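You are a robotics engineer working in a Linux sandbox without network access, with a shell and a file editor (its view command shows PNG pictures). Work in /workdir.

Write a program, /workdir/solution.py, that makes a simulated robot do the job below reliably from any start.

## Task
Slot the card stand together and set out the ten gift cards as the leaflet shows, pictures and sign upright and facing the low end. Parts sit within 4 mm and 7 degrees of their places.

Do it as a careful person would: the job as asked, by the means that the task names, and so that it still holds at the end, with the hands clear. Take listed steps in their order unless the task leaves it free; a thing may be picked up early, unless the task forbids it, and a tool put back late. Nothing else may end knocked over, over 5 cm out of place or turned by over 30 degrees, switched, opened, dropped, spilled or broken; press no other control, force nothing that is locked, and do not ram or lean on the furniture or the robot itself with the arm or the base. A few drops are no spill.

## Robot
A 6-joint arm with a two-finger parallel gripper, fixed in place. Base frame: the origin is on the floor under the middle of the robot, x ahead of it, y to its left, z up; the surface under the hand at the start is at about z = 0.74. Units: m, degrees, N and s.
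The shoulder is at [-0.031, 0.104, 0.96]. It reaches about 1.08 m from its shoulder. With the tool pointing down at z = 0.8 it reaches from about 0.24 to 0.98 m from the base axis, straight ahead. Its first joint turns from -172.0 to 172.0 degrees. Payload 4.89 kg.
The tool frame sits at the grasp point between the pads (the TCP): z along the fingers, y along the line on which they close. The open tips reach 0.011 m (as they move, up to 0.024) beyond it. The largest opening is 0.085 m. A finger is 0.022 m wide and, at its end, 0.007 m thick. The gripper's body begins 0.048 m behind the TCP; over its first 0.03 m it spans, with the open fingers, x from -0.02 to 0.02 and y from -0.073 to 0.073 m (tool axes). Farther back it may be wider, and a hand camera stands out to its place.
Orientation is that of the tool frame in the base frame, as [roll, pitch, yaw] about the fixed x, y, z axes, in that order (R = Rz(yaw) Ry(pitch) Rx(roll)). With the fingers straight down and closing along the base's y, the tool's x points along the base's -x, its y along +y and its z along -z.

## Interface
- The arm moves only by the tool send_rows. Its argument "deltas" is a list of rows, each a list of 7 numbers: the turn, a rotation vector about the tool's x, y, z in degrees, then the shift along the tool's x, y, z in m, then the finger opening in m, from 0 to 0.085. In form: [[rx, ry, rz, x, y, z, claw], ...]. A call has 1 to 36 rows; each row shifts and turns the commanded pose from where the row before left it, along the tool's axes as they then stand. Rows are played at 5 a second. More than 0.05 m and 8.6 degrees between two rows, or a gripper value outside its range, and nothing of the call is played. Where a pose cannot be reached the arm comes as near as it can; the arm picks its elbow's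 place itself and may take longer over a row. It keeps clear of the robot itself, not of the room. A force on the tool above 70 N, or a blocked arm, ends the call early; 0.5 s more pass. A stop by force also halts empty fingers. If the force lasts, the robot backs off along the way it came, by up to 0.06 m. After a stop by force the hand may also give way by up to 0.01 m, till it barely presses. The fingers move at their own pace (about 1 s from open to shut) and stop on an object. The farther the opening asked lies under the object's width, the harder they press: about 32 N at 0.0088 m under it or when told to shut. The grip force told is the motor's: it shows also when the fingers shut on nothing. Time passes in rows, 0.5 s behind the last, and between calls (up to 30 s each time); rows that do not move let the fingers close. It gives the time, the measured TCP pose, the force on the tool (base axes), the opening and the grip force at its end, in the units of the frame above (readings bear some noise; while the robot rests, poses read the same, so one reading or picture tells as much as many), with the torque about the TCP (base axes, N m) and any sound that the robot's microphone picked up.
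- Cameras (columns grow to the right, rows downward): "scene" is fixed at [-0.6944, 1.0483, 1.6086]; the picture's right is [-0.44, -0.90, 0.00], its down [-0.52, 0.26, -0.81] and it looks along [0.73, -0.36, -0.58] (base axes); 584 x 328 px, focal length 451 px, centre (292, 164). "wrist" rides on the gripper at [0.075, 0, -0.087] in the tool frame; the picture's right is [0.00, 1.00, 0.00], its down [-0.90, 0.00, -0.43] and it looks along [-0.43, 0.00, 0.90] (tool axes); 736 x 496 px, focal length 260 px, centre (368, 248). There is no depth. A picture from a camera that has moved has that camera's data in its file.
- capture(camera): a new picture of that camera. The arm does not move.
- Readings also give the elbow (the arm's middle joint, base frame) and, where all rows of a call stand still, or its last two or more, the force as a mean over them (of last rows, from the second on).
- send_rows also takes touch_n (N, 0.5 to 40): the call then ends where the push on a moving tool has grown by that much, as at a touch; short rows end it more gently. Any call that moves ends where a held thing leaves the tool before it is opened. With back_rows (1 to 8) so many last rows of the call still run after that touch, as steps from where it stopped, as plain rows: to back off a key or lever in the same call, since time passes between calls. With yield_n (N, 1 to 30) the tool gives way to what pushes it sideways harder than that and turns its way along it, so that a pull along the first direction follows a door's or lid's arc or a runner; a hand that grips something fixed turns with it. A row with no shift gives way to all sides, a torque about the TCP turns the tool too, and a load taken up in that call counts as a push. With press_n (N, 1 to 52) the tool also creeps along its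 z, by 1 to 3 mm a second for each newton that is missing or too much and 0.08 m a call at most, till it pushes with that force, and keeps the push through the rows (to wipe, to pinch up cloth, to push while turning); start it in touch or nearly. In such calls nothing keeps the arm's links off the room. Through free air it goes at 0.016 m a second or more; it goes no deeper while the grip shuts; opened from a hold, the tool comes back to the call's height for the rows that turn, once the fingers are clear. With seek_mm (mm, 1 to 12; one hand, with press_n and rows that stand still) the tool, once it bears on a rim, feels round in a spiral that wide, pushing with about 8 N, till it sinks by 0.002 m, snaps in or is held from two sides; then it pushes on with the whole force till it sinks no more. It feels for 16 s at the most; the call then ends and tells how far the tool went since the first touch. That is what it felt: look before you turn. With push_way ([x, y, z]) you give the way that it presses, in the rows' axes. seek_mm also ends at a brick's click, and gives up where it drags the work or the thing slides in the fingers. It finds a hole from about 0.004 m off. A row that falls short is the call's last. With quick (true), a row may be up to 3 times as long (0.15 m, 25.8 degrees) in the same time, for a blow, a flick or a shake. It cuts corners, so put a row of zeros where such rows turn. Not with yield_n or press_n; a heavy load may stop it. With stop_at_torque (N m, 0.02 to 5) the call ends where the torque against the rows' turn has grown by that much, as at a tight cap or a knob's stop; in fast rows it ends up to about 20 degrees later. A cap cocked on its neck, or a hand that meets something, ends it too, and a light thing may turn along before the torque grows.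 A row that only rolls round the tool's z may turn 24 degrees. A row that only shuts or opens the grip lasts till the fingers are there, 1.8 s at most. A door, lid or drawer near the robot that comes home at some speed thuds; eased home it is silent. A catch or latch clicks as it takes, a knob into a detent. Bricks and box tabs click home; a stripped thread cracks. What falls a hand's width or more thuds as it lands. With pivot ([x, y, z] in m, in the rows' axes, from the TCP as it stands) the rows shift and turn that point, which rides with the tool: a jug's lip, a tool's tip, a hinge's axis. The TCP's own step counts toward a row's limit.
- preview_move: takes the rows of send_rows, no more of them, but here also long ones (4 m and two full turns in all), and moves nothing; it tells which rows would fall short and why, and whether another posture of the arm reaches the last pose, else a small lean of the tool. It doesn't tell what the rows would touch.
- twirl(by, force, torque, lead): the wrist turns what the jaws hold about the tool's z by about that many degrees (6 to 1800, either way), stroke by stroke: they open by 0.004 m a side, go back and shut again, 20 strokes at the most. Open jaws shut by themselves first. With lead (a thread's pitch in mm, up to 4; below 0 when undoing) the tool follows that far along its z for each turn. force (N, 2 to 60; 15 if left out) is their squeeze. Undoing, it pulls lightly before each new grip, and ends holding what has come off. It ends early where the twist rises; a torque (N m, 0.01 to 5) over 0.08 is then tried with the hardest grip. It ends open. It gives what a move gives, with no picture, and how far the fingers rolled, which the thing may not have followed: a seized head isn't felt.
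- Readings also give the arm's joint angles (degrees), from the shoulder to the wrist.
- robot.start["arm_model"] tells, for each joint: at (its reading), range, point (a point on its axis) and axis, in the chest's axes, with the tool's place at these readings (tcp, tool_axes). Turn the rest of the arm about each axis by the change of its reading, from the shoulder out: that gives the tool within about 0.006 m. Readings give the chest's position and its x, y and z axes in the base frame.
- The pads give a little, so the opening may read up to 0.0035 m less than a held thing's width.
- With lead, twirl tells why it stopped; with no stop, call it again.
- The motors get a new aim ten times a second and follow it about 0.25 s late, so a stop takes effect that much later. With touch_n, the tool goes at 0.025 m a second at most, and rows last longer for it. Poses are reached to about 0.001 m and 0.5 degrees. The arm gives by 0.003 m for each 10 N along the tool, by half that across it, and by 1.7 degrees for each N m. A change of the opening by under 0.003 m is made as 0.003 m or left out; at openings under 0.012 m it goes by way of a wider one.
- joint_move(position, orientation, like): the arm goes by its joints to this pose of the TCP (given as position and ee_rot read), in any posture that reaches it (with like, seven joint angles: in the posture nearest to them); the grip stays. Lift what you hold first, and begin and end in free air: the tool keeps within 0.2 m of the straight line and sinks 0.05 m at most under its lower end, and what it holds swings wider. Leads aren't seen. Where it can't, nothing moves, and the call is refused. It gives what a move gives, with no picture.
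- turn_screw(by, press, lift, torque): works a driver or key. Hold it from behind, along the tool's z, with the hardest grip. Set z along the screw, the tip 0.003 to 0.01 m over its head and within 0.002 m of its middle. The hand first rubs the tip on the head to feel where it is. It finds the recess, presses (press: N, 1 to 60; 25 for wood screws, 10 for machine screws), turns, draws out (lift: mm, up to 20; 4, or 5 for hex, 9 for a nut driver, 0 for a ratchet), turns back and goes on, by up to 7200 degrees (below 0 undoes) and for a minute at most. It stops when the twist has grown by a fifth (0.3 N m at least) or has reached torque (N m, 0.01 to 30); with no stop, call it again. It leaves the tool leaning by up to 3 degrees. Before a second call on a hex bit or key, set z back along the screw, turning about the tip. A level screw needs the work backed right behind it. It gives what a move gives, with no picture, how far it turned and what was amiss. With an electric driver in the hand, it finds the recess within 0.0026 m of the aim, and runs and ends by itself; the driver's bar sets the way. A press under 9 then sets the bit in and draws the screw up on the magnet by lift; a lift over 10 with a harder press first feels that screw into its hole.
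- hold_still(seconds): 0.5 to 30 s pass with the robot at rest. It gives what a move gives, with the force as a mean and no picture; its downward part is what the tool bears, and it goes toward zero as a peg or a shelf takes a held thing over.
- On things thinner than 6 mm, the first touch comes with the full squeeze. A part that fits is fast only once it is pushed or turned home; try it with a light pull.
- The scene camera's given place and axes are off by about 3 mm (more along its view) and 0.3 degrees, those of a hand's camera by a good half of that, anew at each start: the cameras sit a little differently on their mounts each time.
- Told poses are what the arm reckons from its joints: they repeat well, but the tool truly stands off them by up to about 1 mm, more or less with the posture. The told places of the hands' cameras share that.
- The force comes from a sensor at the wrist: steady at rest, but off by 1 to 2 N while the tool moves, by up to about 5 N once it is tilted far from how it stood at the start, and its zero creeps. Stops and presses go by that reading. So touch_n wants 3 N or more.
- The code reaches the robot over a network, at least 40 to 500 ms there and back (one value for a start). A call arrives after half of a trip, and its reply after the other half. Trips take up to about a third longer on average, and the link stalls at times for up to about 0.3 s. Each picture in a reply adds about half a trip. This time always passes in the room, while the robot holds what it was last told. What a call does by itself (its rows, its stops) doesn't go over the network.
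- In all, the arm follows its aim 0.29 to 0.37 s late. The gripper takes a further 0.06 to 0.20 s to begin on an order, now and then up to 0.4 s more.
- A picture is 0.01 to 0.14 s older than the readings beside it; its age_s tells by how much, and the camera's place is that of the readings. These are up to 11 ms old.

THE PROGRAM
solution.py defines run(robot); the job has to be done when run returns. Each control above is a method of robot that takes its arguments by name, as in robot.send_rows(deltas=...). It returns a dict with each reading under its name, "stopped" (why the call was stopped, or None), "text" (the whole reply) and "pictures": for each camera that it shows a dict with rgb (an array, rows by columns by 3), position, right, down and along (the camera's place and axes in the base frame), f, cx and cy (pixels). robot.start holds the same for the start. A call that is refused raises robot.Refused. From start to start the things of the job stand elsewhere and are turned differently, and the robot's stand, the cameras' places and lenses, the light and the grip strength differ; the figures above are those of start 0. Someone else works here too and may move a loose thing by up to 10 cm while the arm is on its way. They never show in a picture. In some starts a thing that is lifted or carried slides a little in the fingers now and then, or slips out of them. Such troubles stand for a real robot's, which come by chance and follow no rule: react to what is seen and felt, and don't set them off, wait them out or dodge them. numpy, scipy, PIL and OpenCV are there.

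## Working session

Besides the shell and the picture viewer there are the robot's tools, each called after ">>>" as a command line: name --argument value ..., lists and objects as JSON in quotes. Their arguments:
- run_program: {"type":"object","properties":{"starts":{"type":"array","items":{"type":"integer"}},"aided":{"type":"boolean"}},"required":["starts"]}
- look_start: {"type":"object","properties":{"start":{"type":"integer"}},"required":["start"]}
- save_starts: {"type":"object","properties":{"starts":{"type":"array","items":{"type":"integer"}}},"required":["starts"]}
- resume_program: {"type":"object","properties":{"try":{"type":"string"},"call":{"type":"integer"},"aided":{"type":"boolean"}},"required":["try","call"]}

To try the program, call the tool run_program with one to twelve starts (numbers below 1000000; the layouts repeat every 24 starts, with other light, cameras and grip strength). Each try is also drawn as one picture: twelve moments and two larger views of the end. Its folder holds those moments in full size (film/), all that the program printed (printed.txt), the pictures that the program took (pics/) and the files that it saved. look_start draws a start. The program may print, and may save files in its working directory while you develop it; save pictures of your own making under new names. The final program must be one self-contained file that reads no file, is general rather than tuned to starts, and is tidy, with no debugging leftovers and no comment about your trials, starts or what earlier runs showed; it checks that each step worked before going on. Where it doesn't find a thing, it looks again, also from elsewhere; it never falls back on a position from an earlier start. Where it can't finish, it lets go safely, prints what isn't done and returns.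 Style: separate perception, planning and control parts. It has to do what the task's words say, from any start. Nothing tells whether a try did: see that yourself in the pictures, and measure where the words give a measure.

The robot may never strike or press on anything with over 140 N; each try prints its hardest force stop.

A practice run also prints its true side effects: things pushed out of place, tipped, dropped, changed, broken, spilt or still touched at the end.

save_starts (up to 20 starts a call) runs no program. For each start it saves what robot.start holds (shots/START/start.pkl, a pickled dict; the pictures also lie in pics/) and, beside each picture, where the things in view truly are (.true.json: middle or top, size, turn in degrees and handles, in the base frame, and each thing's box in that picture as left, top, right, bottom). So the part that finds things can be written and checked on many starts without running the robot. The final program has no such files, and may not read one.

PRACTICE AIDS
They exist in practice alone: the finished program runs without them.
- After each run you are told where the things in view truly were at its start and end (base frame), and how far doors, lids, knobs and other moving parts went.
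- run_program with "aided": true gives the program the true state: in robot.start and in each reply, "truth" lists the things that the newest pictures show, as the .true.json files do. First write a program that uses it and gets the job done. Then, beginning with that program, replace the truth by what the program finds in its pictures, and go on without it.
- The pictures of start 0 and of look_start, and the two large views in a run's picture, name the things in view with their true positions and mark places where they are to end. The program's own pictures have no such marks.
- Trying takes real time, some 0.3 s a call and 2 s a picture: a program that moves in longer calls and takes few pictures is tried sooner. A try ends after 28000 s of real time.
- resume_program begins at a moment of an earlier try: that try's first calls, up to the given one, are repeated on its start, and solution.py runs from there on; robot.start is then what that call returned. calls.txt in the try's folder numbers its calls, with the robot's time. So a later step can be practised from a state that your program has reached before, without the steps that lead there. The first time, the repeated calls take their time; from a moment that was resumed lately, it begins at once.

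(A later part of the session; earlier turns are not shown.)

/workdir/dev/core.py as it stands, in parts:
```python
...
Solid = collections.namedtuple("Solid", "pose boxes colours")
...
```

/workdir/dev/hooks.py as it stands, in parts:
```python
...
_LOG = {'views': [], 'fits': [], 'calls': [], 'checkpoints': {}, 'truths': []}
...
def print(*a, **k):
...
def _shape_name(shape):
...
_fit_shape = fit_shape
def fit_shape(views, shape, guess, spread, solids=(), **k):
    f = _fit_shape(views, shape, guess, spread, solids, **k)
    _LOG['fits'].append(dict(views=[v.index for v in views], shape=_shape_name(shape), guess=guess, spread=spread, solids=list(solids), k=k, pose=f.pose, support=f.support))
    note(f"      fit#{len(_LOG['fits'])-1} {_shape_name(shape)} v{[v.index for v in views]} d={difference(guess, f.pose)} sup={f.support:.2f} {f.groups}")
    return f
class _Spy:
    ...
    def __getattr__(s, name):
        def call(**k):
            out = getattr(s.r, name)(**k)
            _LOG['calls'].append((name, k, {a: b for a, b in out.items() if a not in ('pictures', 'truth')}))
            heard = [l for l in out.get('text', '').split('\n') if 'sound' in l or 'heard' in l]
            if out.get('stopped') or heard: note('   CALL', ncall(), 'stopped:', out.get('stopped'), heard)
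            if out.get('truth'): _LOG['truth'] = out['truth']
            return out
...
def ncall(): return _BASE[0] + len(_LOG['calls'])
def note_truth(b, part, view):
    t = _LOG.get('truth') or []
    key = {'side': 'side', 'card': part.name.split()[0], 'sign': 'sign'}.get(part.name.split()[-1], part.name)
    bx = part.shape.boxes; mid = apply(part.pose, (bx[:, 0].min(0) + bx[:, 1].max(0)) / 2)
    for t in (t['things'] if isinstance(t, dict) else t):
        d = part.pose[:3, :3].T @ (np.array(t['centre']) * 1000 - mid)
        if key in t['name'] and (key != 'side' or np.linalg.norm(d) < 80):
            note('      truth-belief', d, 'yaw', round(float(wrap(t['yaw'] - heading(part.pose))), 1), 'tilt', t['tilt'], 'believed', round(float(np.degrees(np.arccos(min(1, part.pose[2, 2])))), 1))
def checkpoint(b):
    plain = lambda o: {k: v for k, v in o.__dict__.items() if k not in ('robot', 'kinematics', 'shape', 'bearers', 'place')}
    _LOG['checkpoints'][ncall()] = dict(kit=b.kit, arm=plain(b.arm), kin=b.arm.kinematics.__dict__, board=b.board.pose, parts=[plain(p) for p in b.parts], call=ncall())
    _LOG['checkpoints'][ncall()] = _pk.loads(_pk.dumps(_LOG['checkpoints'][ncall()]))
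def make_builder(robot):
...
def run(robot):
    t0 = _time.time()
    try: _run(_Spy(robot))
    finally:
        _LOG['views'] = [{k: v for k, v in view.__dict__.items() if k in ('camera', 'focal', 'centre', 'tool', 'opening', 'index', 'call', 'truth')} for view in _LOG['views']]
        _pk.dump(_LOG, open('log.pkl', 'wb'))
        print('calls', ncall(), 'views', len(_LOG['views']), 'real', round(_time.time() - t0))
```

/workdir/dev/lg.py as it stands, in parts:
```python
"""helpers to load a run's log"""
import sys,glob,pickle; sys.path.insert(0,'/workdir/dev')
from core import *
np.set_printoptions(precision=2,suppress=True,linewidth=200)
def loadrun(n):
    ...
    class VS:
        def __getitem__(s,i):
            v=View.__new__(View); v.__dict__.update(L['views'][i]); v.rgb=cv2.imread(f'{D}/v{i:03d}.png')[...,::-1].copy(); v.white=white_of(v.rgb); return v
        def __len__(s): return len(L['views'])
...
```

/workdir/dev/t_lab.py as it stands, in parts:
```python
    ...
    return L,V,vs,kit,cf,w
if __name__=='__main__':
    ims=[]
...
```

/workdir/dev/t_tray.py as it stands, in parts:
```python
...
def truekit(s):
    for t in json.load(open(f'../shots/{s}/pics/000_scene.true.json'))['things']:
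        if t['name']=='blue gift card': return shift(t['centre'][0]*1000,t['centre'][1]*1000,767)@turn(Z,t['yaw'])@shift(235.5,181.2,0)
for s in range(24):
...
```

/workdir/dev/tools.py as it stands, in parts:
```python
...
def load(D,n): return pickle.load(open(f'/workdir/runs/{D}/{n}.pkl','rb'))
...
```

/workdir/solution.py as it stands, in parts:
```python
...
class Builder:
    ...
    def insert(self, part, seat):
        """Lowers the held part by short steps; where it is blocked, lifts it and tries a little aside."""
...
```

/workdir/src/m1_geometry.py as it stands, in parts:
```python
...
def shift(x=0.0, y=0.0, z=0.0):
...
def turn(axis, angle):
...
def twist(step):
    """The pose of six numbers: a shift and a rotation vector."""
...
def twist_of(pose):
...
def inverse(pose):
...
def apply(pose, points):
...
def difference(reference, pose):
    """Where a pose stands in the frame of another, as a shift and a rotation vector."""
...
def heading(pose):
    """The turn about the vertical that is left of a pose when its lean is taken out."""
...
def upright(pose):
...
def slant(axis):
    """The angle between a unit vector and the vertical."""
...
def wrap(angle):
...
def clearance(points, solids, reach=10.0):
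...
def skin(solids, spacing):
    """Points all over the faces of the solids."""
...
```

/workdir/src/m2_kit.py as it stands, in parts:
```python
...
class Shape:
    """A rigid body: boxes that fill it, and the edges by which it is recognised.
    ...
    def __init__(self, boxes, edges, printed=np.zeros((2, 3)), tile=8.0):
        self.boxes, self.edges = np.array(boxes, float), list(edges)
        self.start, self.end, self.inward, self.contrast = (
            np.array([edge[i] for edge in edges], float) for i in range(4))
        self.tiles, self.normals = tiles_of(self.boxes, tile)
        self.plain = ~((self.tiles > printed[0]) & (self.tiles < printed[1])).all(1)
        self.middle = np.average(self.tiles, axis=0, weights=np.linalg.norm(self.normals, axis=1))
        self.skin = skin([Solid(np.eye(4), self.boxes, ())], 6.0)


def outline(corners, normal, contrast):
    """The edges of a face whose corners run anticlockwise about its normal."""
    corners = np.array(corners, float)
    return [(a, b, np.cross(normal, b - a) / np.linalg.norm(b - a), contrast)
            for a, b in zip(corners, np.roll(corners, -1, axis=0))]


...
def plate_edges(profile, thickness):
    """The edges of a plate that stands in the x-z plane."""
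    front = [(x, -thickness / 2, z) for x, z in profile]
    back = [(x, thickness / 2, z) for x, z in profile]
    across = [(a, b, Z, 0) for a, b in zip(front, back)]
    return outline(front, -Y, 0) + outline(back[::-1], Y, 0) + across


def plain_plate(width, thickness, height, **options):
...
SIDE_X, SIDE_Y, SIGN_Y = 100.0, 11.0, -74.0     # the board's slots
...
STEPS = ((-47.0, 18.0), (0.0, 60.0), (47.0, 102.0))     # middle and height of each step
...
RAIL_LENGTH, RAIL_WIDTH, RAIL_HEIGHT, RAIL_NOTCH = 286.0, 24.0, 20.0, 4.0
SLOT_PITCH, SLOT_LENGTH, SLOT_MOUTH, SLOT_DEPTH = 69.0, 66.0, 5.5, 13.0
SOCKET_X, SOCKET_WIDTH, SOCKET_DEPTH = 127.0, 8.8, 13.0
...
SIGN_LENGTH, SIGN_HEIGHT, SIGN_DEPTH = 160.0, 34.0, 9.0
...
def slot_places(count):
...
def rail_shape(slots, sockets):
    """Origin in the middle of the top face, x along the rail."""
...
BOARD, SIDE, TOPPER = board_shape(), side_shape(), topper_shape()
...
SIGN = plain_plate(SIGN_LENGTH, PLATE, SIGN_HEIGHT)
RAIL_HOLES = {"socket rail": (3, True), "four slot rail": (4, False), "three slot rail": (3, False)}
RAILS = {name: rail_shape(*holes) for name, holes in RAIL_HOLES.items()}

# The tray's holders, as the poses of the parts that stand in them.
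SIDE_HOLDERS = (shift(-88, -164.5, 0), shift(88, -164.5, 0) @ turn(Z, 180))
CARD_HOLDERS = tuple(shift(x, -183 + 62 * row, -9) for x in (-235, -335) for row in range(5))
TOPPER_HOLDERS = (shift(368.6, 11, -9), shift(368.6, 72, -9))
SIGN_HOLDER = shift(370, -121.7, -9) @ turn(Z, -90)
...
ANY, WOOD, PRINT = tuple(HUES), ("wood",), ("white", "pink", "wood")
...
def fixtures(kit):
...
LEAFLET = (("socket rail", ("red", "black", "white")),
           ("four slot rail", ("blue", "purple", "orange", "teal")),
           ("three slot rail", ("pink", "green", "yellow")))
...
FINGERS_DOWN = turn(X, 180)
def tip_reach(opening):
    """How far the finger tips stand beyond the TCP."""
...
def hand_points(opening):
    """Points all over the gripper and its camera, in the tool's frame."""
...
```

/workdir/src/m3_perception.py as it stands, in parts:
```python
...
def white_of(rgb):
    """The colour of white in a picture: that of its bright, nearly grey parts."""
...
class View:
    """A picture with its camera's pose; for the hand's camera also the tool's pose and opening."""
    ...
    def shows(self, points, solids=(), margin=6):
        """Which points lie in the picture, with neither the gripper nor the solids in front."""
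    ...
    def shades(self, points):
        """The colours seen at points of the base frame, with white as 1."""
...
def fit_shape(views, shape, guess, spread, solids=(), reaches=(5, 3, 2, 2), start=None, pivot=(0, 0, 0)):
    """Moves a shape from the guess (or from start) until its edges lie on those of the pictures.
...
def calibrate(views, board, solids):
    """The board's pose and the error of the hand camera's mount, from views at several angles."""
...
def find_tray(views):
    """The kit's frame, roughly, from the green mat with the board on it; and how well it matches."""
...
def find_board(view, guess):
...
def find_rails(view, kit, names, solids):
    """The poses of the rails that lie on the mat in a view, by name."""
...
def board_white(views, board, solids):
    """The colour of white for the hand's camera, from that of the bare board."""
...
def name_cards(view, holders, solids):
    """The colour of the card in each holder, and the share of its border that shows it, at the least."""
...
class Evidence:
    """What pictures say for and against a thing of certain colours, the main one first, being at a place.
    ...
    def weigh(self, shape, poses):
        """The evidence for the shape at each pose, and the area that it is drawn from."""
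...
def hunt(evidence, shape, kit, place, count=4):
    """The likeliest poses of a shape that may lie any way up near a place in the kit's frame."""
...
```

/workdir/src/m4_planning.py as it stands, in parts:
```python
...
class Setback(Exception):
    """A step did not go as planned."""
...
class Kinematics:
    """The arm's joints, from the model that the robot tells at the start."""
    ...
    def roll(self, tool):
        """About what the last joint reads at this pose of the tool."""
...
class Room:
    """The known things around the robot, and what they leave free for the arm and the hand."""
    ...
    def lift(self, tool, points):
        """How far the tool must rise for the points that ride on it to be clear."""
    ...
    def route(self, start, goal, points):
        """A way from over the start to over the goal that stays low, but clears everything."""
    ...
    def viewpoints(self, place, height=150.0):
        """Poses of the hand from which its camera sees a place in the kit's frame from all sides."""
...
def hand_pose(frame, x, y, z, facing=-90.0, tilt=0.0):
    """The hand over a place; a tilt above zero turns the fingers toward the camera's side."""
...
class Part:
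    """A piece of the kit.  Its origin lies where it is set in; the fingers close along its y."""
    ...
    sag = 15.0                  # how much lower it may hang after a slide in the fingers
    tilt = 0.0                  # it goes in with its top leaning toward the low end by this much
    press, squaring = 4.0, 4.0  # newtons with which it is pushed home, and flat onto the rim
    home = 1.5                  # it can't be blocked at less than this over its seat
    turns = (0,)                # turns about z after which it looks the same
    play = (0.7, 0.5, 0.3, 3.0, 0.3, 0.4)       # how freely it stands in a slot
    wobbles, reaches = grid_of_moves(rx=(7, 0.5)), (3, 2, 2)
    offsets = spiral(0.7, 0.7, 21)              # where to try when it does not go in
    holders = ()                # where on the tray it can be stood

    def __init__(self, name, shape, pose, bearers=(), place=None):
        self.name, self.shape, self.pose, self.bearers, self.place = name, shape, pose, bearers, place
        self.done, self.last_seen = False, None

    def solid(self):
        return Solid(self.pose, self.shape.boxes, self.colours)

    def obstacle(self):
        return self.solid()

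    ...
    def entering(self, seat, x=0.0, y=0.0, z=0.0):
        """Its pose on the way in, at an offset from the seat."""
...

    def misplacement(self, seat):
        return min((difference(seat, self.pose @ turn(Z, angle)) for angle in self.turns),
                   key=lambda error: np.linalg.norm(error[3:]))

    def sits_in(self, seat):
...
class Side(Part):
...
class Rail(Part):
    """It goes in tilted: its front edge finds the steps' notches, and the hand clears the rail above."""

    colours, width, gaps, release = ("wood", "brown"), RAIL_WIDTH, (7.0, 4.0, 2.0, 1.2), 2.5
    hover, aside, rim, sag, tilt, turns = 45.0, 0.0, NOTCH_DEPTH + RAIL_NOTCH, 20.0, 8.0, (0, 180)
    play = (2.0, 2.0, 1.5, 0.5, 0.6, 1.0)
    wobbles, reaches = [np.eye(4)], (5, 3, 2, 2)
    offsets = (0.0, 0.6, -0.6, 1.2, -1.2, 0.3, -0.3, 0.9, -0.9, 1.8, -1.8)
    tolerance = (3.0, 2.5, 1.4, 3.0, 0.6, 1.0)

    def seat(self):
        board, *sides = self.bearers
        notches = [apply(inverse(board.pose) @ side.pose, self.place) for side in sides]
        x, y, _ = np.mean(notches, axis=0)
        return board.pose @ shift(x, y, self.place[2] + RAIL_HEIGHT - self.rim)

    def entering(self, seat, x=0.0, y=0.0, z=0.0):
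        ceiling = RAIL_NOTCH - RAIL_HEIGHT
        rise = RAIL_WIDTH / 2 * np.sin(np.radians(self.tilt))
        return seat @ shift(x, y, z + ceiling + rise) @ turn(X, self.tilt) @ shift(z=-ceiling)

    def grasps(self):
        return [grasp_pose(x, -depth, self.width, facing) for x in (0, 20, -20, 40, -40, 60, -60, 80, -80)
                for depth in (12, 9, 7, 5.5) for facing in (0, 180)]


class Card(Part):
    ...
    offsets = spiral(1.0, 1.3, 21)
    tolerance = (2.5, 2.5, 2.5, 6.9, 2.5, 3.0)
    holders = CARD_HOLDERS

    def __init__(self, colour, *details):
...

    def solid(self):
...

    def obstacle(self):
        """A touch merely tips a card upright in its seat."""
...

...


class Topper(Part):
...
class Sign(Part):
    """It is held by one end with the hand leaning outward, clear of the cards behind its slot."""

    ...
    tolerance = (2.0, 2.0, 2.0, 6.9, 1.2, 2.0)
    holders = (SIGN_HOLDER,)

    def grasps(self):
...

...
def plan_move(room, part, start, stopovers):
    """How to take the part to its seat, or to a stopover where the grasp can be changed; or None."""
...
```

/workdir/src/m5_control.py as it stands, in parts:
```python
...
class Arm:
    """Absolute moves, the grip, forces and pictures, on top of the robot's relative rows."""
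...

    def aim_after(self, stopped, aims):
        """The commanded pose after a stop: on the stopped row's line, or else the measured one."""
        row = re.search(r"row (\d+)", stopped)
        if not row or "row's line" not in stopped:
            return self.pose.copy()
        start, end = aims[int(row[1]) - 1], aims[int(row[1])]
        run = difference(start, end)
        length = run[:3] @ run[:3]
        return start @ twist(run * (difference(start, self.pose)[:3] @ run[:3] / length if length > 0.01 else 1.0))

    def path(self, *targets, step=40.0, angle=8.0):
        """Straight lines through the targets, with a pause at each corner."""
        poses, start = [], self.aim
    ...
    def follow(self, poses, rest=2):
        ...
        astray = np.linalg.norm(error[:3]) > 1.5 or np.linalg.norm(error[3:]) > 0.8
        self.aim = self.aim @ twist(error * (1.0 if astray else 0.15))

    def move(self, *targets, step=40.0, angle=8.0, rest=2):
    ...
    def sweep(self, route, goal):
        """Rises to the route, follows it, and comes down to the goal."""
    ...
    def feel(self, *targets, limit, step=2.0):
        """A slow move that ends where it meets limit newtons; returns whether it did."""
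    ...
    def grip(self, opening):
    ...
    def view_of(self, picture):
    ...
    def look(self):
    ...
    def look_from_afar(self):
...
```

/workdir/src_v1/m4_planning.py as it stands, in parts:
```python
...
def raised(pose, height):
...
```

```bash
cd /workdir; python3 - <<'E'
c=open('src/m5_control.py').read()
i,j=c.index("    def aim_after("),c.index("    def path(")
c=c[:i]+'''    def aim_after(self, stopped, aims):
        """The commanded pose after a stop: on the line of the last row that moved, or else the measured one."""
        row = re.search(r"row (\\d+)", stopped)
        if row and "row's line" in stopped:
            for start, end in reversed(list(zip(aims, aims[1:int(row[1]) + 1]))):
                run = difference(start, end)
                if run[:3] @ run[:3] > 0.005:
                    share = difference(start, self.pose)[:3] @ run[:3] / (run[:3] @ run[:3])
                    return start @ twist(np.r_[run[:3] * share, run[3:] * np.clip(share, 0, 1)])
        return self.pose.copy()

'''+c[j:]
c=c.replace('''        self.aim = self.aim @ twist(error * (1.0 if astray else 0.15))
''','''        note('      ASTRAY', error) if astray else None
        self.aim = self.aim @ twist(error * (1.0 if astray else 0.15))
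''')
open('src/m5_control.py','w').write(c)

k=open('src/m2_kit.py').read()
k=k.replace('''        self.skin = skin([Solid(np.eye(4), self.boxes, ())], 6.0)
''','''        self.skin = skin([Solid(np.eye(4), self.boxes, ())], 6.0)

    def turned(self, axis, angle):
        """A turn about its middle."""
        return shift(*self.middle) @ turn(axis, angle) @ shift(*-self.middle)

    def flips(self):
        return [np.eye(4), *(self.turned(axis, 180) for axis in (X, Y, Z))]
''')
k=k.replace('''RAILS = {name: rail_shape(*holes) for name, holes in RAIL_HOLES.items()}
''','''RAILS = {name: rail_shape(*holes) for name, holes in RAIL_HOLES.items()}
BLANK_RAIL = Shape(RAILS["socket rail"].boxes, [
    (a - Z * RAIL_HEIGHT, b - Z * RAIL_HEIGHT, *rest)
    for a, b, *rest in plain_plate(RAIL_LENGTH, RAIL_WIDTH, RAIL_HEIGHT).edges])
''')
k=k.replace('''[(x, -thickness / 2, z) for x, z in profile]
    back = [(x, thickness / 2, z) for x, z in profile]''','''np.array([(x, -thickness / 2, z) for x, z in profile])
    back = front + Y * thickness''')
open('src/m2_kit.py','w').write(k)

p=open('src/m3_perception.py').read()
p+='''def find_loose(views, shape, colours, solids, kit, place):
    """The fit of a shape that may lie any way up near a place, and the evidence for it."""
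    evidence, best = Evidence(views, colours, solids), (-np.inf, None, 0.0)
    for pose in hunt(evidence, shape, kit, place):
        for reaches in ((7, 5, 3, 2), (3, 2, 2)):
            fit = fit_shape(views, shape, pose, (6, 6, 6, 8, 8, 8), solids, reaches, pivot=shape.middle)
            total = evidence.weigh(shape, fit.pose[None])[0][0]
            if total * fit.share ** 2 > best[0]:
                best = total * fit.share ** 2, fit, evidence.share(shape, fit.pose)
    return best[1:]


def face_of(views, shape, pose, solids):
    """The print on a plate's front, from the view that shows the most of it; NaN where it doesn't."""
    low, high = shape.boxes[0]
    x, z = np.meshgrid(np.arange(low[0] + 5, high[0] - 4.9), np.arange(low[2] + 5, high[2] - 4.9))
    points = apply(pose, np.stack([x, np.full_like(x, low[1]), z], -1))
    best = (0.15, np.full((*x.shape, 3), np.nan))
    for view in views:
        ray = view.camera[:3, 3] - points.mean((0, 1))
        seen = view.shows(points.reshape(-1, 3), solids).reshape(x.shape)
        merit = seen.mean() * -pose[:3, 1] @ ray / np.linalg.norm(ray)
        if merit > best[0]:
            best = merit, np.where(seen[..., None], cv2.GaussianBlur(np.log(view.shades(points) + 0.1), (0, 0), 1.2), np.nan)
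    return best[1]


def likeness(face, known):
    """The correlation of two prints, lessened if the first is faint; None if too little of them was seen."""
    both = ~np.isnan(face + known).any(-1)
    if both.mean() < 0.3:
        return None
    first, second = (image[both] - image[both].mean(0) for image in (face, known))
    return (first * second).mean() / (max(first.std(), 0.4 * second.std()) * second.std())


def orient(views, shape, pose, known, solids):
    """The pose of a printed plate turned so that it agrees with its known print; and whether that was seen."""
    poses = [pose @ flip for flip in shape.flips()]
    scores = [likeness(face_of(views, shape, flipped, solids), known) for flipped in poses]
    note('      orient', scores)
    best = max(range(4), key=lambda i: 0.3 if scores[i] is None else scores[i])
    return poses[best], scores[best] is not None and scores[best] > 0.3


def orient_rail(views, shape, pose, solids):
    """The pose of a rail rolled so that its slots are where they are seen, or else underneath."""
    rolls = [pose @ shape.turned(X, angle) for angle in (0, 90, 180, 270)]
    fits = [fit_shape(views, BLANK_RAIL, roll, (4, 3, 3, 8, 1, 1), solids, (3, 2, 2), pivot=shape.middle) for roll in rolls]
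    fits = [fit_shape(views, shape, fit.pose, (3, 1, 1, 2, 0.5, 0.5), solids, (3, 2, 2), pivot=shape.middle) for fit in fits]
    best = max(fits, key=lambda fit: fit.share)
    return best.pose if best.share > 0.65 else min(rolls, key=lambda roll: roll[2, 2])


'''
open('src/m3_perception.py','w').write(p)
E
cat > src/m6_job.py <<'E'
# ======================================================================================
# The job
# ======================================================================================

class Builder:
    """Takes the parts one by one to their seats, looking before and after each step."""

    def __init__(self, robot):
        self.arm = Arm(robot)
        self.first_views = [View(robot.start["pictures"]["scene"]), self.arm.view_of(robot.start["pictures"]["wrist"])]
        self.kit, self.board, self.parts = None, None, []
        self.held, self.grip = None, None       # the part in the hand, and its pose in the tool's frame

    def others(self, part):
        return [other for other in (self.board, *self.parts) if other.pose is not None and other is not part]

    def solids(self, without=None):
        return [*fixtures(self.kit), *(part.solid() for part in self.others(without))]

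    def room(self, without=None):
        obstacles = [part.obstacle() for part in self.others(without)]
        return Room(self.arm.kinematics, self.kit, [*fixtures(self.kit), *obstacles])

    def place_of(self, pose, point=(0, 0, 0)):
        return apply(inverse(self.kit) @ pose, point)

    def travel(self, goal):
        points = hand_points(self.arm.claw)
        if self.held:
            sagging = inverse(goal) @ raised(goal, -0.5 * self.held.sag) @ self.grip
            points = np.concatenate([points, apply(sagging, self.held.shape.skin)])
        self.arm.sweep(self.room(self.held).route(self.arm.aim, goal, points), goal)

    def look_from(self, tool):
        self.travel(raised(tool, self.room().lift(tool, hand_points(self.arm.claw))))
        return self.arm.look()

    def look_at(self, part, pose, grasp):
        """A picture from over the grasp, shifted toward the stand's front so that a plate shows its face."""
        toward = np.sign(apply(inverse(pose) @ self.kit, (0, -400, 0))[1])
        return self.look_from(pose @ shift(0, toward * part.aside, part.hover) @ grasp)

    def look_around(self, place):
        self.arm.claw = 85.0
        tools = list(itertools.islice(self.room().viewpoints(place), 4))
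        return [self.look_from(tool) for tool in sorted(tools, key=self.arm.kinematics.roll)]

    # ---------------------------------------------------------------------------- taking stock

    def find_kit(self):
        arm, views = self.arm, self.first_views
        arm.claw = 85.0
        for _ in range(3):
            rough, score = find_tray(views)
            arm.move(raised(arm.aim, max(0.0, rough[2, 3] + 240 - arm.aim[2, 3])), hand_pose(rough, 0, -30, 260))
            views = [arm.look()]
            found = find_board(views[0], rough)
            note('tray', score, found.support)
            if found.support > 0.5:
                for place in ((-30, 0, 150, 0, 0), (0, -10, 130, -90, 15), (0, 20, 160, -90, -12), (30, 0, 150, 180, 0)):
                    arm.move(hand_pose(found.pose, *place))
                    views.append(arm.look())
                sides = [Solid(found.pose @ holder, SIDE.boxes, ANY) for holder in SIDE_HOLDERS]
                fit, arm.mount_error = calibrate(views, found.pose, sides)
                note('calibrated', fit.support, twist_of(arm.mount_error))
                if fit.support > 0.7:
                    self.kit, self.board = fit.pose, Part("base", BOARD, fit.pose)
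                    arm.white = board_white(views, self.kit, sides)
                    return
                arm.mount_error = np.eye(4)
            views = [views[0], arm.look_from_afar()]
        raise Setback("the tray with the base was not found")

    def list_parts(self):
        """The parts in the leaflet's order, each with its seat."""
        sides = [Side(f"{name} side", SIDE, self.kit @ holder, [self.board], shift(x, SIDE_Y) @ turn(Z, 90))
                 for name, holder, x in zip(("left", "right"), SIDE_HOLDERS, (-SIDE_X, SIDE_X))]
        rails, cards = [], []
        for (name, colours), (middle, height) in zip(LEAFLET, STEPS[::-1]):
            rails.append(Rail(name, RAILS[name], None, [self.board, *sides], (middle, 0, height)))
            cards += [Card(colour, [rails[-1]], shift(x, 0, -SLOT_DEPTH))
                      for colour, x in zip(colours, slot_places(len(colours)))]
        toppers = [Topper(f"{name} butterfly", TOPPER, self.kit @ holder, [rails[0]], shift(x, 0, -SOCKET_DEPTH))
                   for name, holder, x in zip(("left", "right"), TOPPER_HOLDERS, (-SOCKET_X, SOCKET_X))]
        sign = Sign("sign", SIGN, self.kit @ SIGN_HOLDER, [self.board], shift(0, SIGN_Y, -SIGN_DEPTH))
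        self.parts = [*sides, *rails, *cards, *toppers, sign]

    def survey_cards(self):
        """Notes which card stands in which holder."""
        holders, solids, best = [self.kit @ holder for holder in CARD_HOLDERS], self.solids(), (-1.0, [])
        for place in ((-285, -200, 200, -90, -15), (-285, -130, 220, -90, -15), (-240, -220, 230, -90, -20)):
            names, share = name_cards(self.look_from(hand_pose(self.kit, *place)), holders, solids)
            best = max(best, (share, names))
            note('cards', names, share)
            if share > 0.4:
                break
        for name, holder in zip(best[1], holders):
            next(part for part in self.parts if part.name == f"{name} card").pose = holder @ turn(X, -4)

    def survey_rails(self):
        """Finds the rails that lie on the mat."""
        loose = [part for part in self.parts if isinstance(part, Rail) and not part.done]
        for part in loose:
            part.last_seen = (250, -60, 0) if part.last_seen is None else part.last_seen
            part.pose = None
        self.arm.claw = 85.0
        for place in ((250, -30, 190), (200, -60, 200, 0), (100, -120, 210)):
            missing = {part.name: part for part in loose if part.pose is None}
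            if missing:
                view = self.look_from(hand_pose(self.kit, *place))
                for name, pose in find_rails(view, self.kit, missing, self.solids()).items():
                    missing[name].pose = pose

    def recognise(self, part, view, pose, spread=None):
        """Measures a part that should stand at about this pose; if it doesn't, its place is unknown."""
        solids = self.solids(part)
        evidence = Evidence([view], part.colours, solids)
        start = evidence.best(part.shape, [pose @ wobble for wobble in part.wobbles])
        fit = fit_shape([view], part.shape, pose, spread or part.play, solids, part.reaches, start)
        note('   recognise', part.name, 'edges %.2f %.2f' % (fit.share, fit.support), 'evidence %.2f' % evidence.share(part.shape, fit.pose))
        if fit.share < 0.45 or evidence.share(part.shape, fit.pose) < part.showing:
            self.lose(part, pose)
            raise Setback(f"the {part.name} is not where it should be")
        part.pose = fit.pose
        if part.printed and part.face is None:
            part.face = face_of([view], part.shape, part.pose, solids)
        note_truth(self, part)

    def lose(self, part, pose):
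        part.pose, part.done = None, False
        part.last_seen = np.minimum(self.place_of(pose, part.shape.middle), (np.inf, np.inf, 30.0))

    def search(self, part):
        """Looks for a part around the place where it was last seen, and then all over the tray."""
        if isinstance(part, Rail):
            self.survey_rails()
        places = [part.last_seen, *sorted(((x, -50, 0) for x in (-290, -100, 100, 290)), key=lambda p: abs(p[0] - part.last_seen[0]))]
        for place in places:
            if part.pose is not None:
                return
            for _ in range(2):
                views, solids = self.look_around(place), self.solids()
                fit, share = find_loose(views, part.outline, part.colours, solids, self.kit, place)
                note_found(self, part, views, solids, place, fit, share)
                if share < part.showing:
                    break
                middle = self.place_of(fit.pose, part.shape.middle)
                if np.linalg.norm((middle - place)[:2]) < 70 and fit.share > 0.55:
                    part.pose, part.oriented = part.orient(views, fit.pose, solids)
                    note_truth(self, part)
                    return
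                place = middle
        if part.pose is None:
            raise Setback(f"the {part.name} was not found")

    # ---------------------------------------------------------------------------- moving a part

    def free_holders(self, part):
        """The holders for this kind of part in which nothing stands or lies, the nearest to the stand first."""
        others = [other.solid() for other in self.others(part) if other is not self.board]
        holders = sorted(part.holders, key=lambda holder: np.linalg.norm(holder[:3, 3] - (0, -100, 0)))
        return [self.kit @ holder for holder in holders if clearance(apply(self.kit @ holder, part.shape.skin), others) > 4]

    def stance(self, part):
        """The part's pose once the fingers have closed on it: they tip it upright in a slot."""
        slots = [part.seat(), *(self.kit @ holder for holder in part.holders)]
        if part.holders and any(np.linalg.norm(difference(slot, part.pose)[:3]) < 4 for slot in slots) and slant(part.pose[:3, 2]) < 9:
            return part.pose @ turn(X, -difference(upright(part.pose), part.pose)[3])
        return part.pose

    def plan(self, part):
        stopovers = [holder for holder in self.free_holders(part) if not part.sits_in(holder)]
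        return plan_move(self.room(part), part, self.stance(part), stopovers) if part.oriented else None

    def pick(self, part, move):
        """Looks at the part once more, grips it and draws it out."""
        arm = self.arm
        arm.claw = move.opening
        self.recognise(part, self.look_at(part, move.start, move.grasp), move.start)
        start = self.stance(part)
        if np.linalg.norm(difference(move.start @ move.grasp, start @ move.grasp)[:3]) > 6:
            raise Setback(f"the {part.name} has moved")
        note('   grasp', twist_of(move.grasp), arm.claw)
        self.travel(start @ shift(z=part.hover) @ move.grasp)
        if arm.feel(start @ move.grasp, limit=6, step=4):
            self.lose(part, start)
            raise Setback(f"the fingers met something at the {part.name}")
        arm.grip(0)
        note('   gripped', arm.opening, arm.force)
        if abs(arm.opening - part.width) > 0.4 + 0.15 * part.width:
            self.lose(part, start)
            raise Setback(f"the fingers did not close on the {part.name}")
        off = difference(inverse(move.grasp), inverse(arm.pose) @ start)
        self.held, self.grip, arm.holding = part, inverse(move.grasp) @ twist(off * (1, 0, 1, 0, 1, 0)), part.width
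        arm.move(arm.aim @ self.grip @ shift(z=part.rim + 5) @ inverse(self.grip), step=6, rest=0)

    def tool_for(self, seat, x=0.0, y=0.0, z=0.0):
        """The tool's pose with the held part on its way into the seat."""
        return self.held.entering(seat, x, y, z) @ inverse(self.grip)

    def offset_from(self, seat):
        return apply(inverse(seat), (self.arm.pose @ self.grip)[:3, 3]) - apply(inverse(seat), self.held.entering(seat)[:3, 3])

    def check_seat(self, part):
        """Measures, from just over the seat, what bears the part; and how a rail sits in the fingers."""
        view, (bearer, *sides) = self.arm.look(), part.bearers
        if isinstance(part, Rail):
            pivot = apply(inverse(self.grip), (0, 0, tip_reach(part.width) - 4))
            fit = fit_shape([view], part.shape, view.tool @ self.grip, (1.5, 0.15, 4, 0.2, 2, 0.15),
                            self.solids(part), (9, 7, 5, 3, 2, 2), pivot=pivot)
            if fit.share > 0.6:
                self.grip = inverse(view.tool) @ fit.pose
        part.pose, before = view.tool @ self.grip, bearer.pose
        note_truth(self, part)
        fit = fit_shape([view], bearer.shape, before, (0.7, 0.7, 0.4, 0.1, 0.1, 0.1), self.solids(bearer))
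        if fit.share > 0.5:
            bearer.pose = fit.pose
        for side in sides:
            side.pose = fit_shape([view], SIDE, bearer.pose @ inverse(before) @ side.pose,
                                  (0.2, 0.15, 0.1, 0.2, 0.03, 0.05), self.solids(side)).pose

    def press_in(self, seat, *way, limit):
        """Follows offsets from the seat until the held part meets something; returns its offset then."""
        self.arm.feel(*(self.tool_for(seat, *offset) for offset in way), limit=limit)
        note(f'   feel {ncall()}', np.array(way[-1]), '->', self.offset_from(seat), 'F', seat[:3, :3].T @ self.arm.force)
        return self.offset_from(seat)

    def square_up(self, part, seat, level):
        """Presses the held plate onto the rim beside its slot, which levels it and tells how low it hangs."""
        height = max(level + part.rim + 2, part.rim + 0.6 * part.sag)
        self.arm.move(self.tool_for(seat, z=height), self.tool_for(seat, y=-7.5, z=height), step=6, rest=0)
        slide = self.press_in(seat, (0, -7.5, part.rim - 12), limit=part.squaring)[2] - part.rim
        if slide < -4:
            raise Setback(f"the {part.name} found no rim")
        self.grip = self.grip @ shift(z=-slide)
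        self.arm.move(self.tool_for(seat, y=-7.5, z=part.rim + 3), self.tool_for(seat, z=part.rim + 3), step=4, rest=0)

    def insert_plate(self, part, seat):
        """Lowers the held part into its slot; where it is blocked, lifts it and tries a little aside."""
        way = []
        for attempt, (x, y) in enumerate([(0.0, 0.0), *part.offsets]):
            level = self.press_in(seat, *way, (x, y, -8), limit=part.press)[2]
            if level < part.home:
                return
            way = [(x, y, max(level, part.rim) + 2.5)]
            if attempt % 8 == 0:
                self.square_up(part, seat, level)
                way = []
            way += [(*part.offsets[attempt % len(part.offsets)], part.rim + 3 if not way else way[0][2])]
        raise Setback(f"the {part.name} does not go in")

    def insert_rail(self, seat):
        """Hooks the rail's front edge into the steps' notches, then taps it along until it sinks onto both."""
        level = self.press_in(seat, (0, 3, -3), limit=6)[2]
        y = self.press_in(seat, (0, 3, level + 0.8), (0, -5, level + 0.8), limit=4)[1] - 0.4
        way = []
        for x in self.held.offsets:
            way += [(x, y, way[0][2])] if way else []
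            level = self.press_in(seat, *way, (x, y, -7), limit=8)[2]
            if level < 1.2:
                return
            way = [(x, y, level + 2)]

    def set_down(self, part, stopover):
        """Carries the held part to its seat or to a stopover, sets it in, lets go and looks how it sits."""
        arm, seat = self.arm, part.seat() if stopover is None else stopover
        self.travel(self.tool_for(seat, y=3.0 * isinstance(part, Rail), z=part.rim + part.sag))
        if stopover is None:
            self.check_seat(part)
            seat = part.seat()
            arm.move(self.tool_for(seat, y=3.0 * isinstance(part, Rail), z=part.rim + part.sag - 3), step=3, rest=0)
        if isinstance(part, Rail):
            self.insert_rail(seat)
        else:
            self.insert_plate(part, seat)
        arm.grip(part.width + 2 * part.release)
        self.held, part.pose = None, seat
        arm.move(raised(arm.aim, part.hover), step=8, rest=0)
        spread = (1, 1, 3, 0.5, 2, 0.5) if isinstance(part, Rail) else (1, 0.7, 2, 3, 3, 1)
        self.recognise(part, self.look_at(part, seat, inverse(self.grip)), seat, spread)
        note('released', part.name, part.misplacement(seat), part.sits_in(seat))

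    def retrieve(self, part):
        raise Setback(f"there is no way to grip the {part.name}")

    def back_off(self):
        """After a setback: sets down what is held on whatever is under it, and draws the hand back."""
        arm, part = self.arm, self.held
        if part:
            if arm.holding:
                arm.feel(raised(arm.aim, -150), limit=4, step=4)
            self.lose(part, arm.pose @ self.grip)
            self.held = None
        arm.grip(max(arm.claw, arm.opening + 8) if arm.claw < 20 else arm.claw)
        arm.feel(arm.aim @ shift(z=-25), limit=10, step=5)

    def set_in(self, part):
        """Brings a part to its seat from wherever it is; returns whether it sits there."""
        for _ in range(6):
            note(f'== {part.name} call {ncall()}')
            try:
                if part.pose is None:
                    self.search(part)
                if part.sits_in(part.seat()) and part.oriented:
                    part.done = True
                    return True
                move = self.plan(part)
                if move is None:
                    note('NO PLAN', part.name, twist_of(inverse(self.kit) @ part.pose))
                    return False
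                    self.retrieve(part)
                else:
                    self.pick(part, move)
                    self.set_down(part, move.stopover)
            except Setback as setback:
                print(f"{part.name}: {setback}")
                self.back_off()
                if "not found" in str(setback):
                    return False
        return False

    def build(self):
        if self.kit is None:
            self.find_kit()
            self.list_parts()
            self.survey_cards()
            self.survey_rails()
        for part in self.parts:
            if not part.done and all(bearer.done or bearer is self.board for bearer in part.bearers):
                checkpoint(self)
                self.set_in(part)
        self.arm.claw = 85.0
        views = [self.look_from(hand_pose(self.kit, *place)) for place in ((0, -90, 250, -90, -25), (0, -10, 230, 90, 0))]
        print("not done:", [part.name for part in self.parts if not part.done])


def run(robot):
    builder = make_builder(robot)
    try:
        builder.build()
    except Setback as setback:
        print("STOP", setback)
        builder.arm.look(); builder.arm.look_from_afar()
E
python3 - <<'E'
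p=open('/workdir/src/m4_planning.py').read()
p=p.replace('''    holders = ()                # where on the tray it can be stood
''','''    holders = ()                # where on the tray it can be stood
    showing = 0.1               # the least evidence for it in a picture
    printed = False             # whether its front and its top are told by a print
''')
p=p.replace('''        self.done, self.last_seen = False, None
''','''        self.outline, self.face = shape, None       # by which it is found, and its print as first seen
        self.done, self.oriented, self.last_seen = False, True, None
''')
p=p.replace('''    def misplacement(self, seat):''','''    def orient(self, views, pose, solids):
        """Its pose from that of its outline, and whether it is certain which way round it is."""
        return orient(views, self.shape, pose, self.face, solids) if self.face is not None else (pose, True)

    def misplacement(self, seat):''')
p=p.replace('''    tolerance = (3.0, 2.5, 1.4, 3.0, 0.6, 1.0)

''','''    tolerance, showing = (3.0, 2.5, 1.4, 3.0, 0.6, 1.0), -0.1

    def __init__(self, *details):
        super().__init__(*details)
        self.outline = BLANK_RAIL

    def orient(self, views, pose, solids):
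        return orient_rail(views, self.shape, pose, solids), True

''')
p=p.replace("    holders = CARD_HOLDERS\n","    holders, printed = CARD_HOLDERS, True\n").replace("    holders = (SIGN_HOLDER,)\n","    holders, printed = (SIGN_HOLDER,), True\n")
open('/workdir/src/m4_planning.py','w').write(p)
k=open('/workdir/src/m2_kit.py').read()
k=k.replace("RAIL_HEIGHT).edges])","RAIL_HEIGHT).edges], tile=12.0)")
open('/workdir/src/m2_kit.py','w').write(k)

h=open('/workdir/dev/hooks.py').read()
h=h.replace('''def fit_shape(views, shape, guess, spread, solids=(), **k):
    f = _fit_shape(views, shape, guess, spread, solids, **k)''','''def fit_shape(views, shape, guess, spread, solids=(), *a, **k):
    f = _fit_shape(views, shape, guess, spread, solids, *a, **k)
    if len(views) > 2: return f''').replace("solids=list(solids), k=k","solids=[tuple(s) for s in solids], k=k").replace("{f.groups}","share={f.share:.2f}")
i,j=h.index("def note_truth"),h.index("def checkpoint")
h=h[:i]+'''def _truths(b, part):
    t = _LOG.get('truth') or []
    key = {'side': 'side', 'card': part.name.split()[0], 'butterfly': 'butterfly'}.get(part.name.split()[-1], part.name)
    return [t for t in (t['things'] if isinstance(t, dict) else t) if key in t['name']]
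def note_truth(b, part):
    bx = part.shape.boxes; mid = apply(part.pose, (bx[:, 0].min(0) + bx[:, 1].max(0)) / 2)
    for t in sorted(_truths(b, part), key=lambda t: np.linalg.norm(np.array(t['centre']) * 1000 - mid))[:1]:
        d = part.pose[:3, :3].T @ (np.array(t['centre']) * 1000 - mid)
        note('      truth-belief', d, 'yaw', round(float(wrap(t['yaw'] - heading(part.pose))), 1), 'tilt', t['tilt'], 'believed', round(float(slant(part.pose[:3, 2])), 1))
def note_found(b, part, views, solids, place, fit, share):
    _LOG.setdefault('found', []).append(dict(name=part.name, colours=part.colours, shape=_shape_name(part.outline), views=[v.index for v in views], solids=[tuple(s) for s in solids], kit=b.kit, place=place, pose=fit.pose, face=part.face, truth=_truths(b, part)))
    note(f"   FOUND#{len(_LOG['found'])-1}", part.name, 'v', views[0].index, 'call', ncall(), 'mid', b.place_of(fit.pose, part.shape.middle).round(), 'normal slant %.0f' % slant(fit.pose[:3, 1]), 'edges %.2f evidence %.2f' % (fit.share, share),
         'TRUE', [(apply(inverse(b.kit), np.array(t['centre']) * 1000).round().tolist(), t['tilt']) for t in _truths(b, part)])
'''+h[j:]
h=h.replace("'shape', 'bearers', 'place')","'shape', 'outline', 'bearers', 'place')").replace("'index', 'call', 'truth')","'index', 'call', 'truth', 'white')")
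h=h.replace("if out.get('stopped') or heard:","if (out.get('stopped') and 'as was asked' not in out['stopped']) or heard:")
open('/workdir/dev/hooks.py','w').write(h)
l=open('/workdir/dev/lg.py').read()
l=l.replace("v.white=white_of(v.rgb); return v","v.white=L['views'][i].get('white',white_of(v.rgb)); return v").replace("np.set_printoptions","import core; core.note=lambda *a:None\nnp.set_printoptions")
open('/workdir/dev/lg.py','w').write(l)
E
./build.sh src/m6_job.py dev/hooks.py && cat > dev/t_plan.py <<'E'
import sys; sys.path.insert(0,'/workdir/dev')
from lg import *
import json,time,types
note=lambda *a:None
exec(open('/workdir/src/m6_job.py').read())
def truekit(s):
    for t in json.load(open(f'/workdir/shots/{s}/pics/000_scene.true.json'))['things']:
        if t['name']=='blue gift card': return shift(t['centre'][0]*1000,t['centre'][1]*1000,767)@turn(Z,t['yaw'])@shift(235.5,181.2,0)
names='blue green white red orange teal black purple pink yellow'.split()
def world(s):
    d=pickle.load(open(f'/workdir/shots/{s}/start.pkl','rb'))
    b=Builder.__new__(Builder); b.arm=types.SimpleNamespace(kinematics=Kinematics(d)); b.kit=truekit(s); b.board=Part('base',BOARD,b.kit); b.list_parts()
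    for p in b.parts:
        if isinstance(p,Card): p.pose=b.kit@CARD_HOLDERS[names.index(p.name.split()[0])]@turn(X,-4)
        if isinstance(p,Rail):
            t=[t for t in json.load(open(f'/workdir/shots/{s}/pics/000_scene.true.json'))['things'] if t['name']==p.name][0]
            p.pose=shift(*np.array(t['centre'])*1000)@shift(z=10)@turn(Z,t['yaw'])
    return b
if __name__=='__main__':
  for s in map(int,sys.argv[1:]):
    b=world(s); out=[]; t0=time.time()
    for p in b.parts:
        m=b.plan(p)
        if m:
            g=m.grasp; tip=apply(g,(0,0,tip_reach(p.width))); lean=np.degrees(np.arctan2(-g[0,2],-g[2,2]))
            out.append(f"{p.name[:3]}:{tip[0]:.0f},{tip[2]:.0f},f{abs(heading(g@FINGERS_DOWN)):.0f},l{lean:.0f},o{m.opening:.0f}"+('' if m.stopover is None else ' RELAY'+str(difference(b.kit,m.stopover)[:2].round())))
        else: out.append(p.name+' FAIL')
        p.pose=p.seat()@turn(X,-3 if isinstance(p,Card) else 0); p.done=True
    print(s,round(time.time()-t0,1),' '.join(out))
    r=b.room(); print('   views',[r.reaches(hand_pose(b.kit,*a),14)*1 for a in ((-285,-200,200,-90,-15),(250,-30,190),(200,-60,200,0),(100,-120,210),(0,-90,250,-90,-25),(0,-10,230,90,0))],[len(list(r.viewpoints((x,y,0)))) for x,y in ((-330,60),(-330,-180),(0,0),(330,60),(330,-180))])
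E
python3 dev/t_plan.py 0 3 4 17
```

```text
0 1.4 lef:10,36,f180,l-0,o30 rig:10,36,f180,l-0,o30 soc:0,-12,f0,l-0,o38 fou:0,-7,f0,l-0,o38 thr:0,-7,f0,l-0,o38 red:0,71,f0,l-0,o30 bla:0,71,f0,l-0,o30 whi:0,71,f0,l-0,o30 blu:0,77,f0,l-0,o30 pur:0,77,f0,l-0,o30 ora:0,77,f0,l-0,o30 tea:0,77,f0,l-0,o30 pin:0,71,f0,l15,o30 RELAY[-235.  -59.] gre:0,77,f0,l-0,o30 yel:0,71,f0,l25,o30 RELAY[-235. -121.] lef:0,65,f0,l-0,o30 rig:0,65,f0,l-0,o30 sig:-70,24,f0,l-50,o30
   views [np.int64(1), np.int64(1), np.int64(1), np.int64(1), np.int64(1), np.int64(0)] [3, 7, 7, 8, 8]
3 2.1 lef:10,36,f180,l-0,o30 rig:10,36,f180,l-0,o30 soc:0,-12,f0,l-0,o38 fou:0,-7,f0,l-0,o38 thr:0,-7,f0,l-0,o38 red:0,71,f0,l15,o30 bla:0,71,f0,l-0,o30 whi:0,71,f0,l-0,o30 blu:0,77,f0,l-0,o30 pur:0,77,f0,l-0,o30 ora:0,71,f180,l15,o30 RELAY[-235.  -59.] tea:0,77,f0,l-0,o30 pin:0,71,f0,l15,o30 RELAY[-235.  -59.] gre:0,77,f0,l-0,o30 yel:0,71,f0,l35,o30 RELAY[-235. -121.] lef:0,65,f0,l15,o30 rig:0,65,f0,l-0,o30 sig:70,24,f180,l50,o30
   views [np.int64(1), np.int64(1), np.int64(1), np.int64(1), np.int64(1), np.int64(0)] [3, 7, 7, 6, 8]
4 1.6 lef:10,36,f180,l-0,o30 rig:10,36,f180,l-0,o30 soc:0,-12,f0,l-0,o38 fou:20,-7,f0,l-0,o38 thr:0,-7,f0,l-0,o38 red:0,71,f0,l-0,o30 bla:0,71,f0,l-0,o30 whi:0,71,f0,l-0,o30 blu:0,77,f0,l-0,o30 pur:0,77,f0,l-0,o30 ora:0,71,f180,l15,o30 RELAY[-235.  -59.] tea:0,77,f0,l-0,o30 pin:0,71,f0,l15,o30 RELAY[-235.  -59.] gre:0,77,f0,l-0,o30 yel:0,71,f0,l25,o30 RELAY[-235. -121.] lef:0,65,f0,l-0,o30 rig:0,65,f0,l-0,o30 sig:-70,24,f0,l-50,o30
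   views [np.int64(1), np.int64(1), np.int64(1), np.int64(1), np.int64(1), np.int64(1)] [3, 7, 8, 7, 8]
17 0.9 lef:10,36,f180,l-0,o30 rig:10,36,f180,l-0,o30 soc:0,-12,f0,l-0,o38 fou:0,-7,f0,l-0,o38 thr:0,-7,f0,l-0,o38 red:0,71,f0,l-0,o30 bla:0,71,f0,l-0,o30 whi:0,71,f0,l-0,o30 blu:0,77,f0,l-0,o30 pur:0,77,f0,l-0,o30 ora:0,77,f0,l-0,o30 tea:0,77,f0,l-0,o30 pin:0,71,f0,l15,o30 RELAY[-235.  -59.] gre:0,77,f0,l-0,o30 yel:0,71,f0,l15,o30 RELAY[-235. -121.] lef:0,65,f0,l-0,o30 rig:0,65,f0,l-0,o30 sig:-70,24,f0,l-50,o30
   views [np.int64(1), np.int64(1), np.int64(1), np.int64(1), np.int64(1), np.int64(1)] [3, 7, 8, 7, 8]
```

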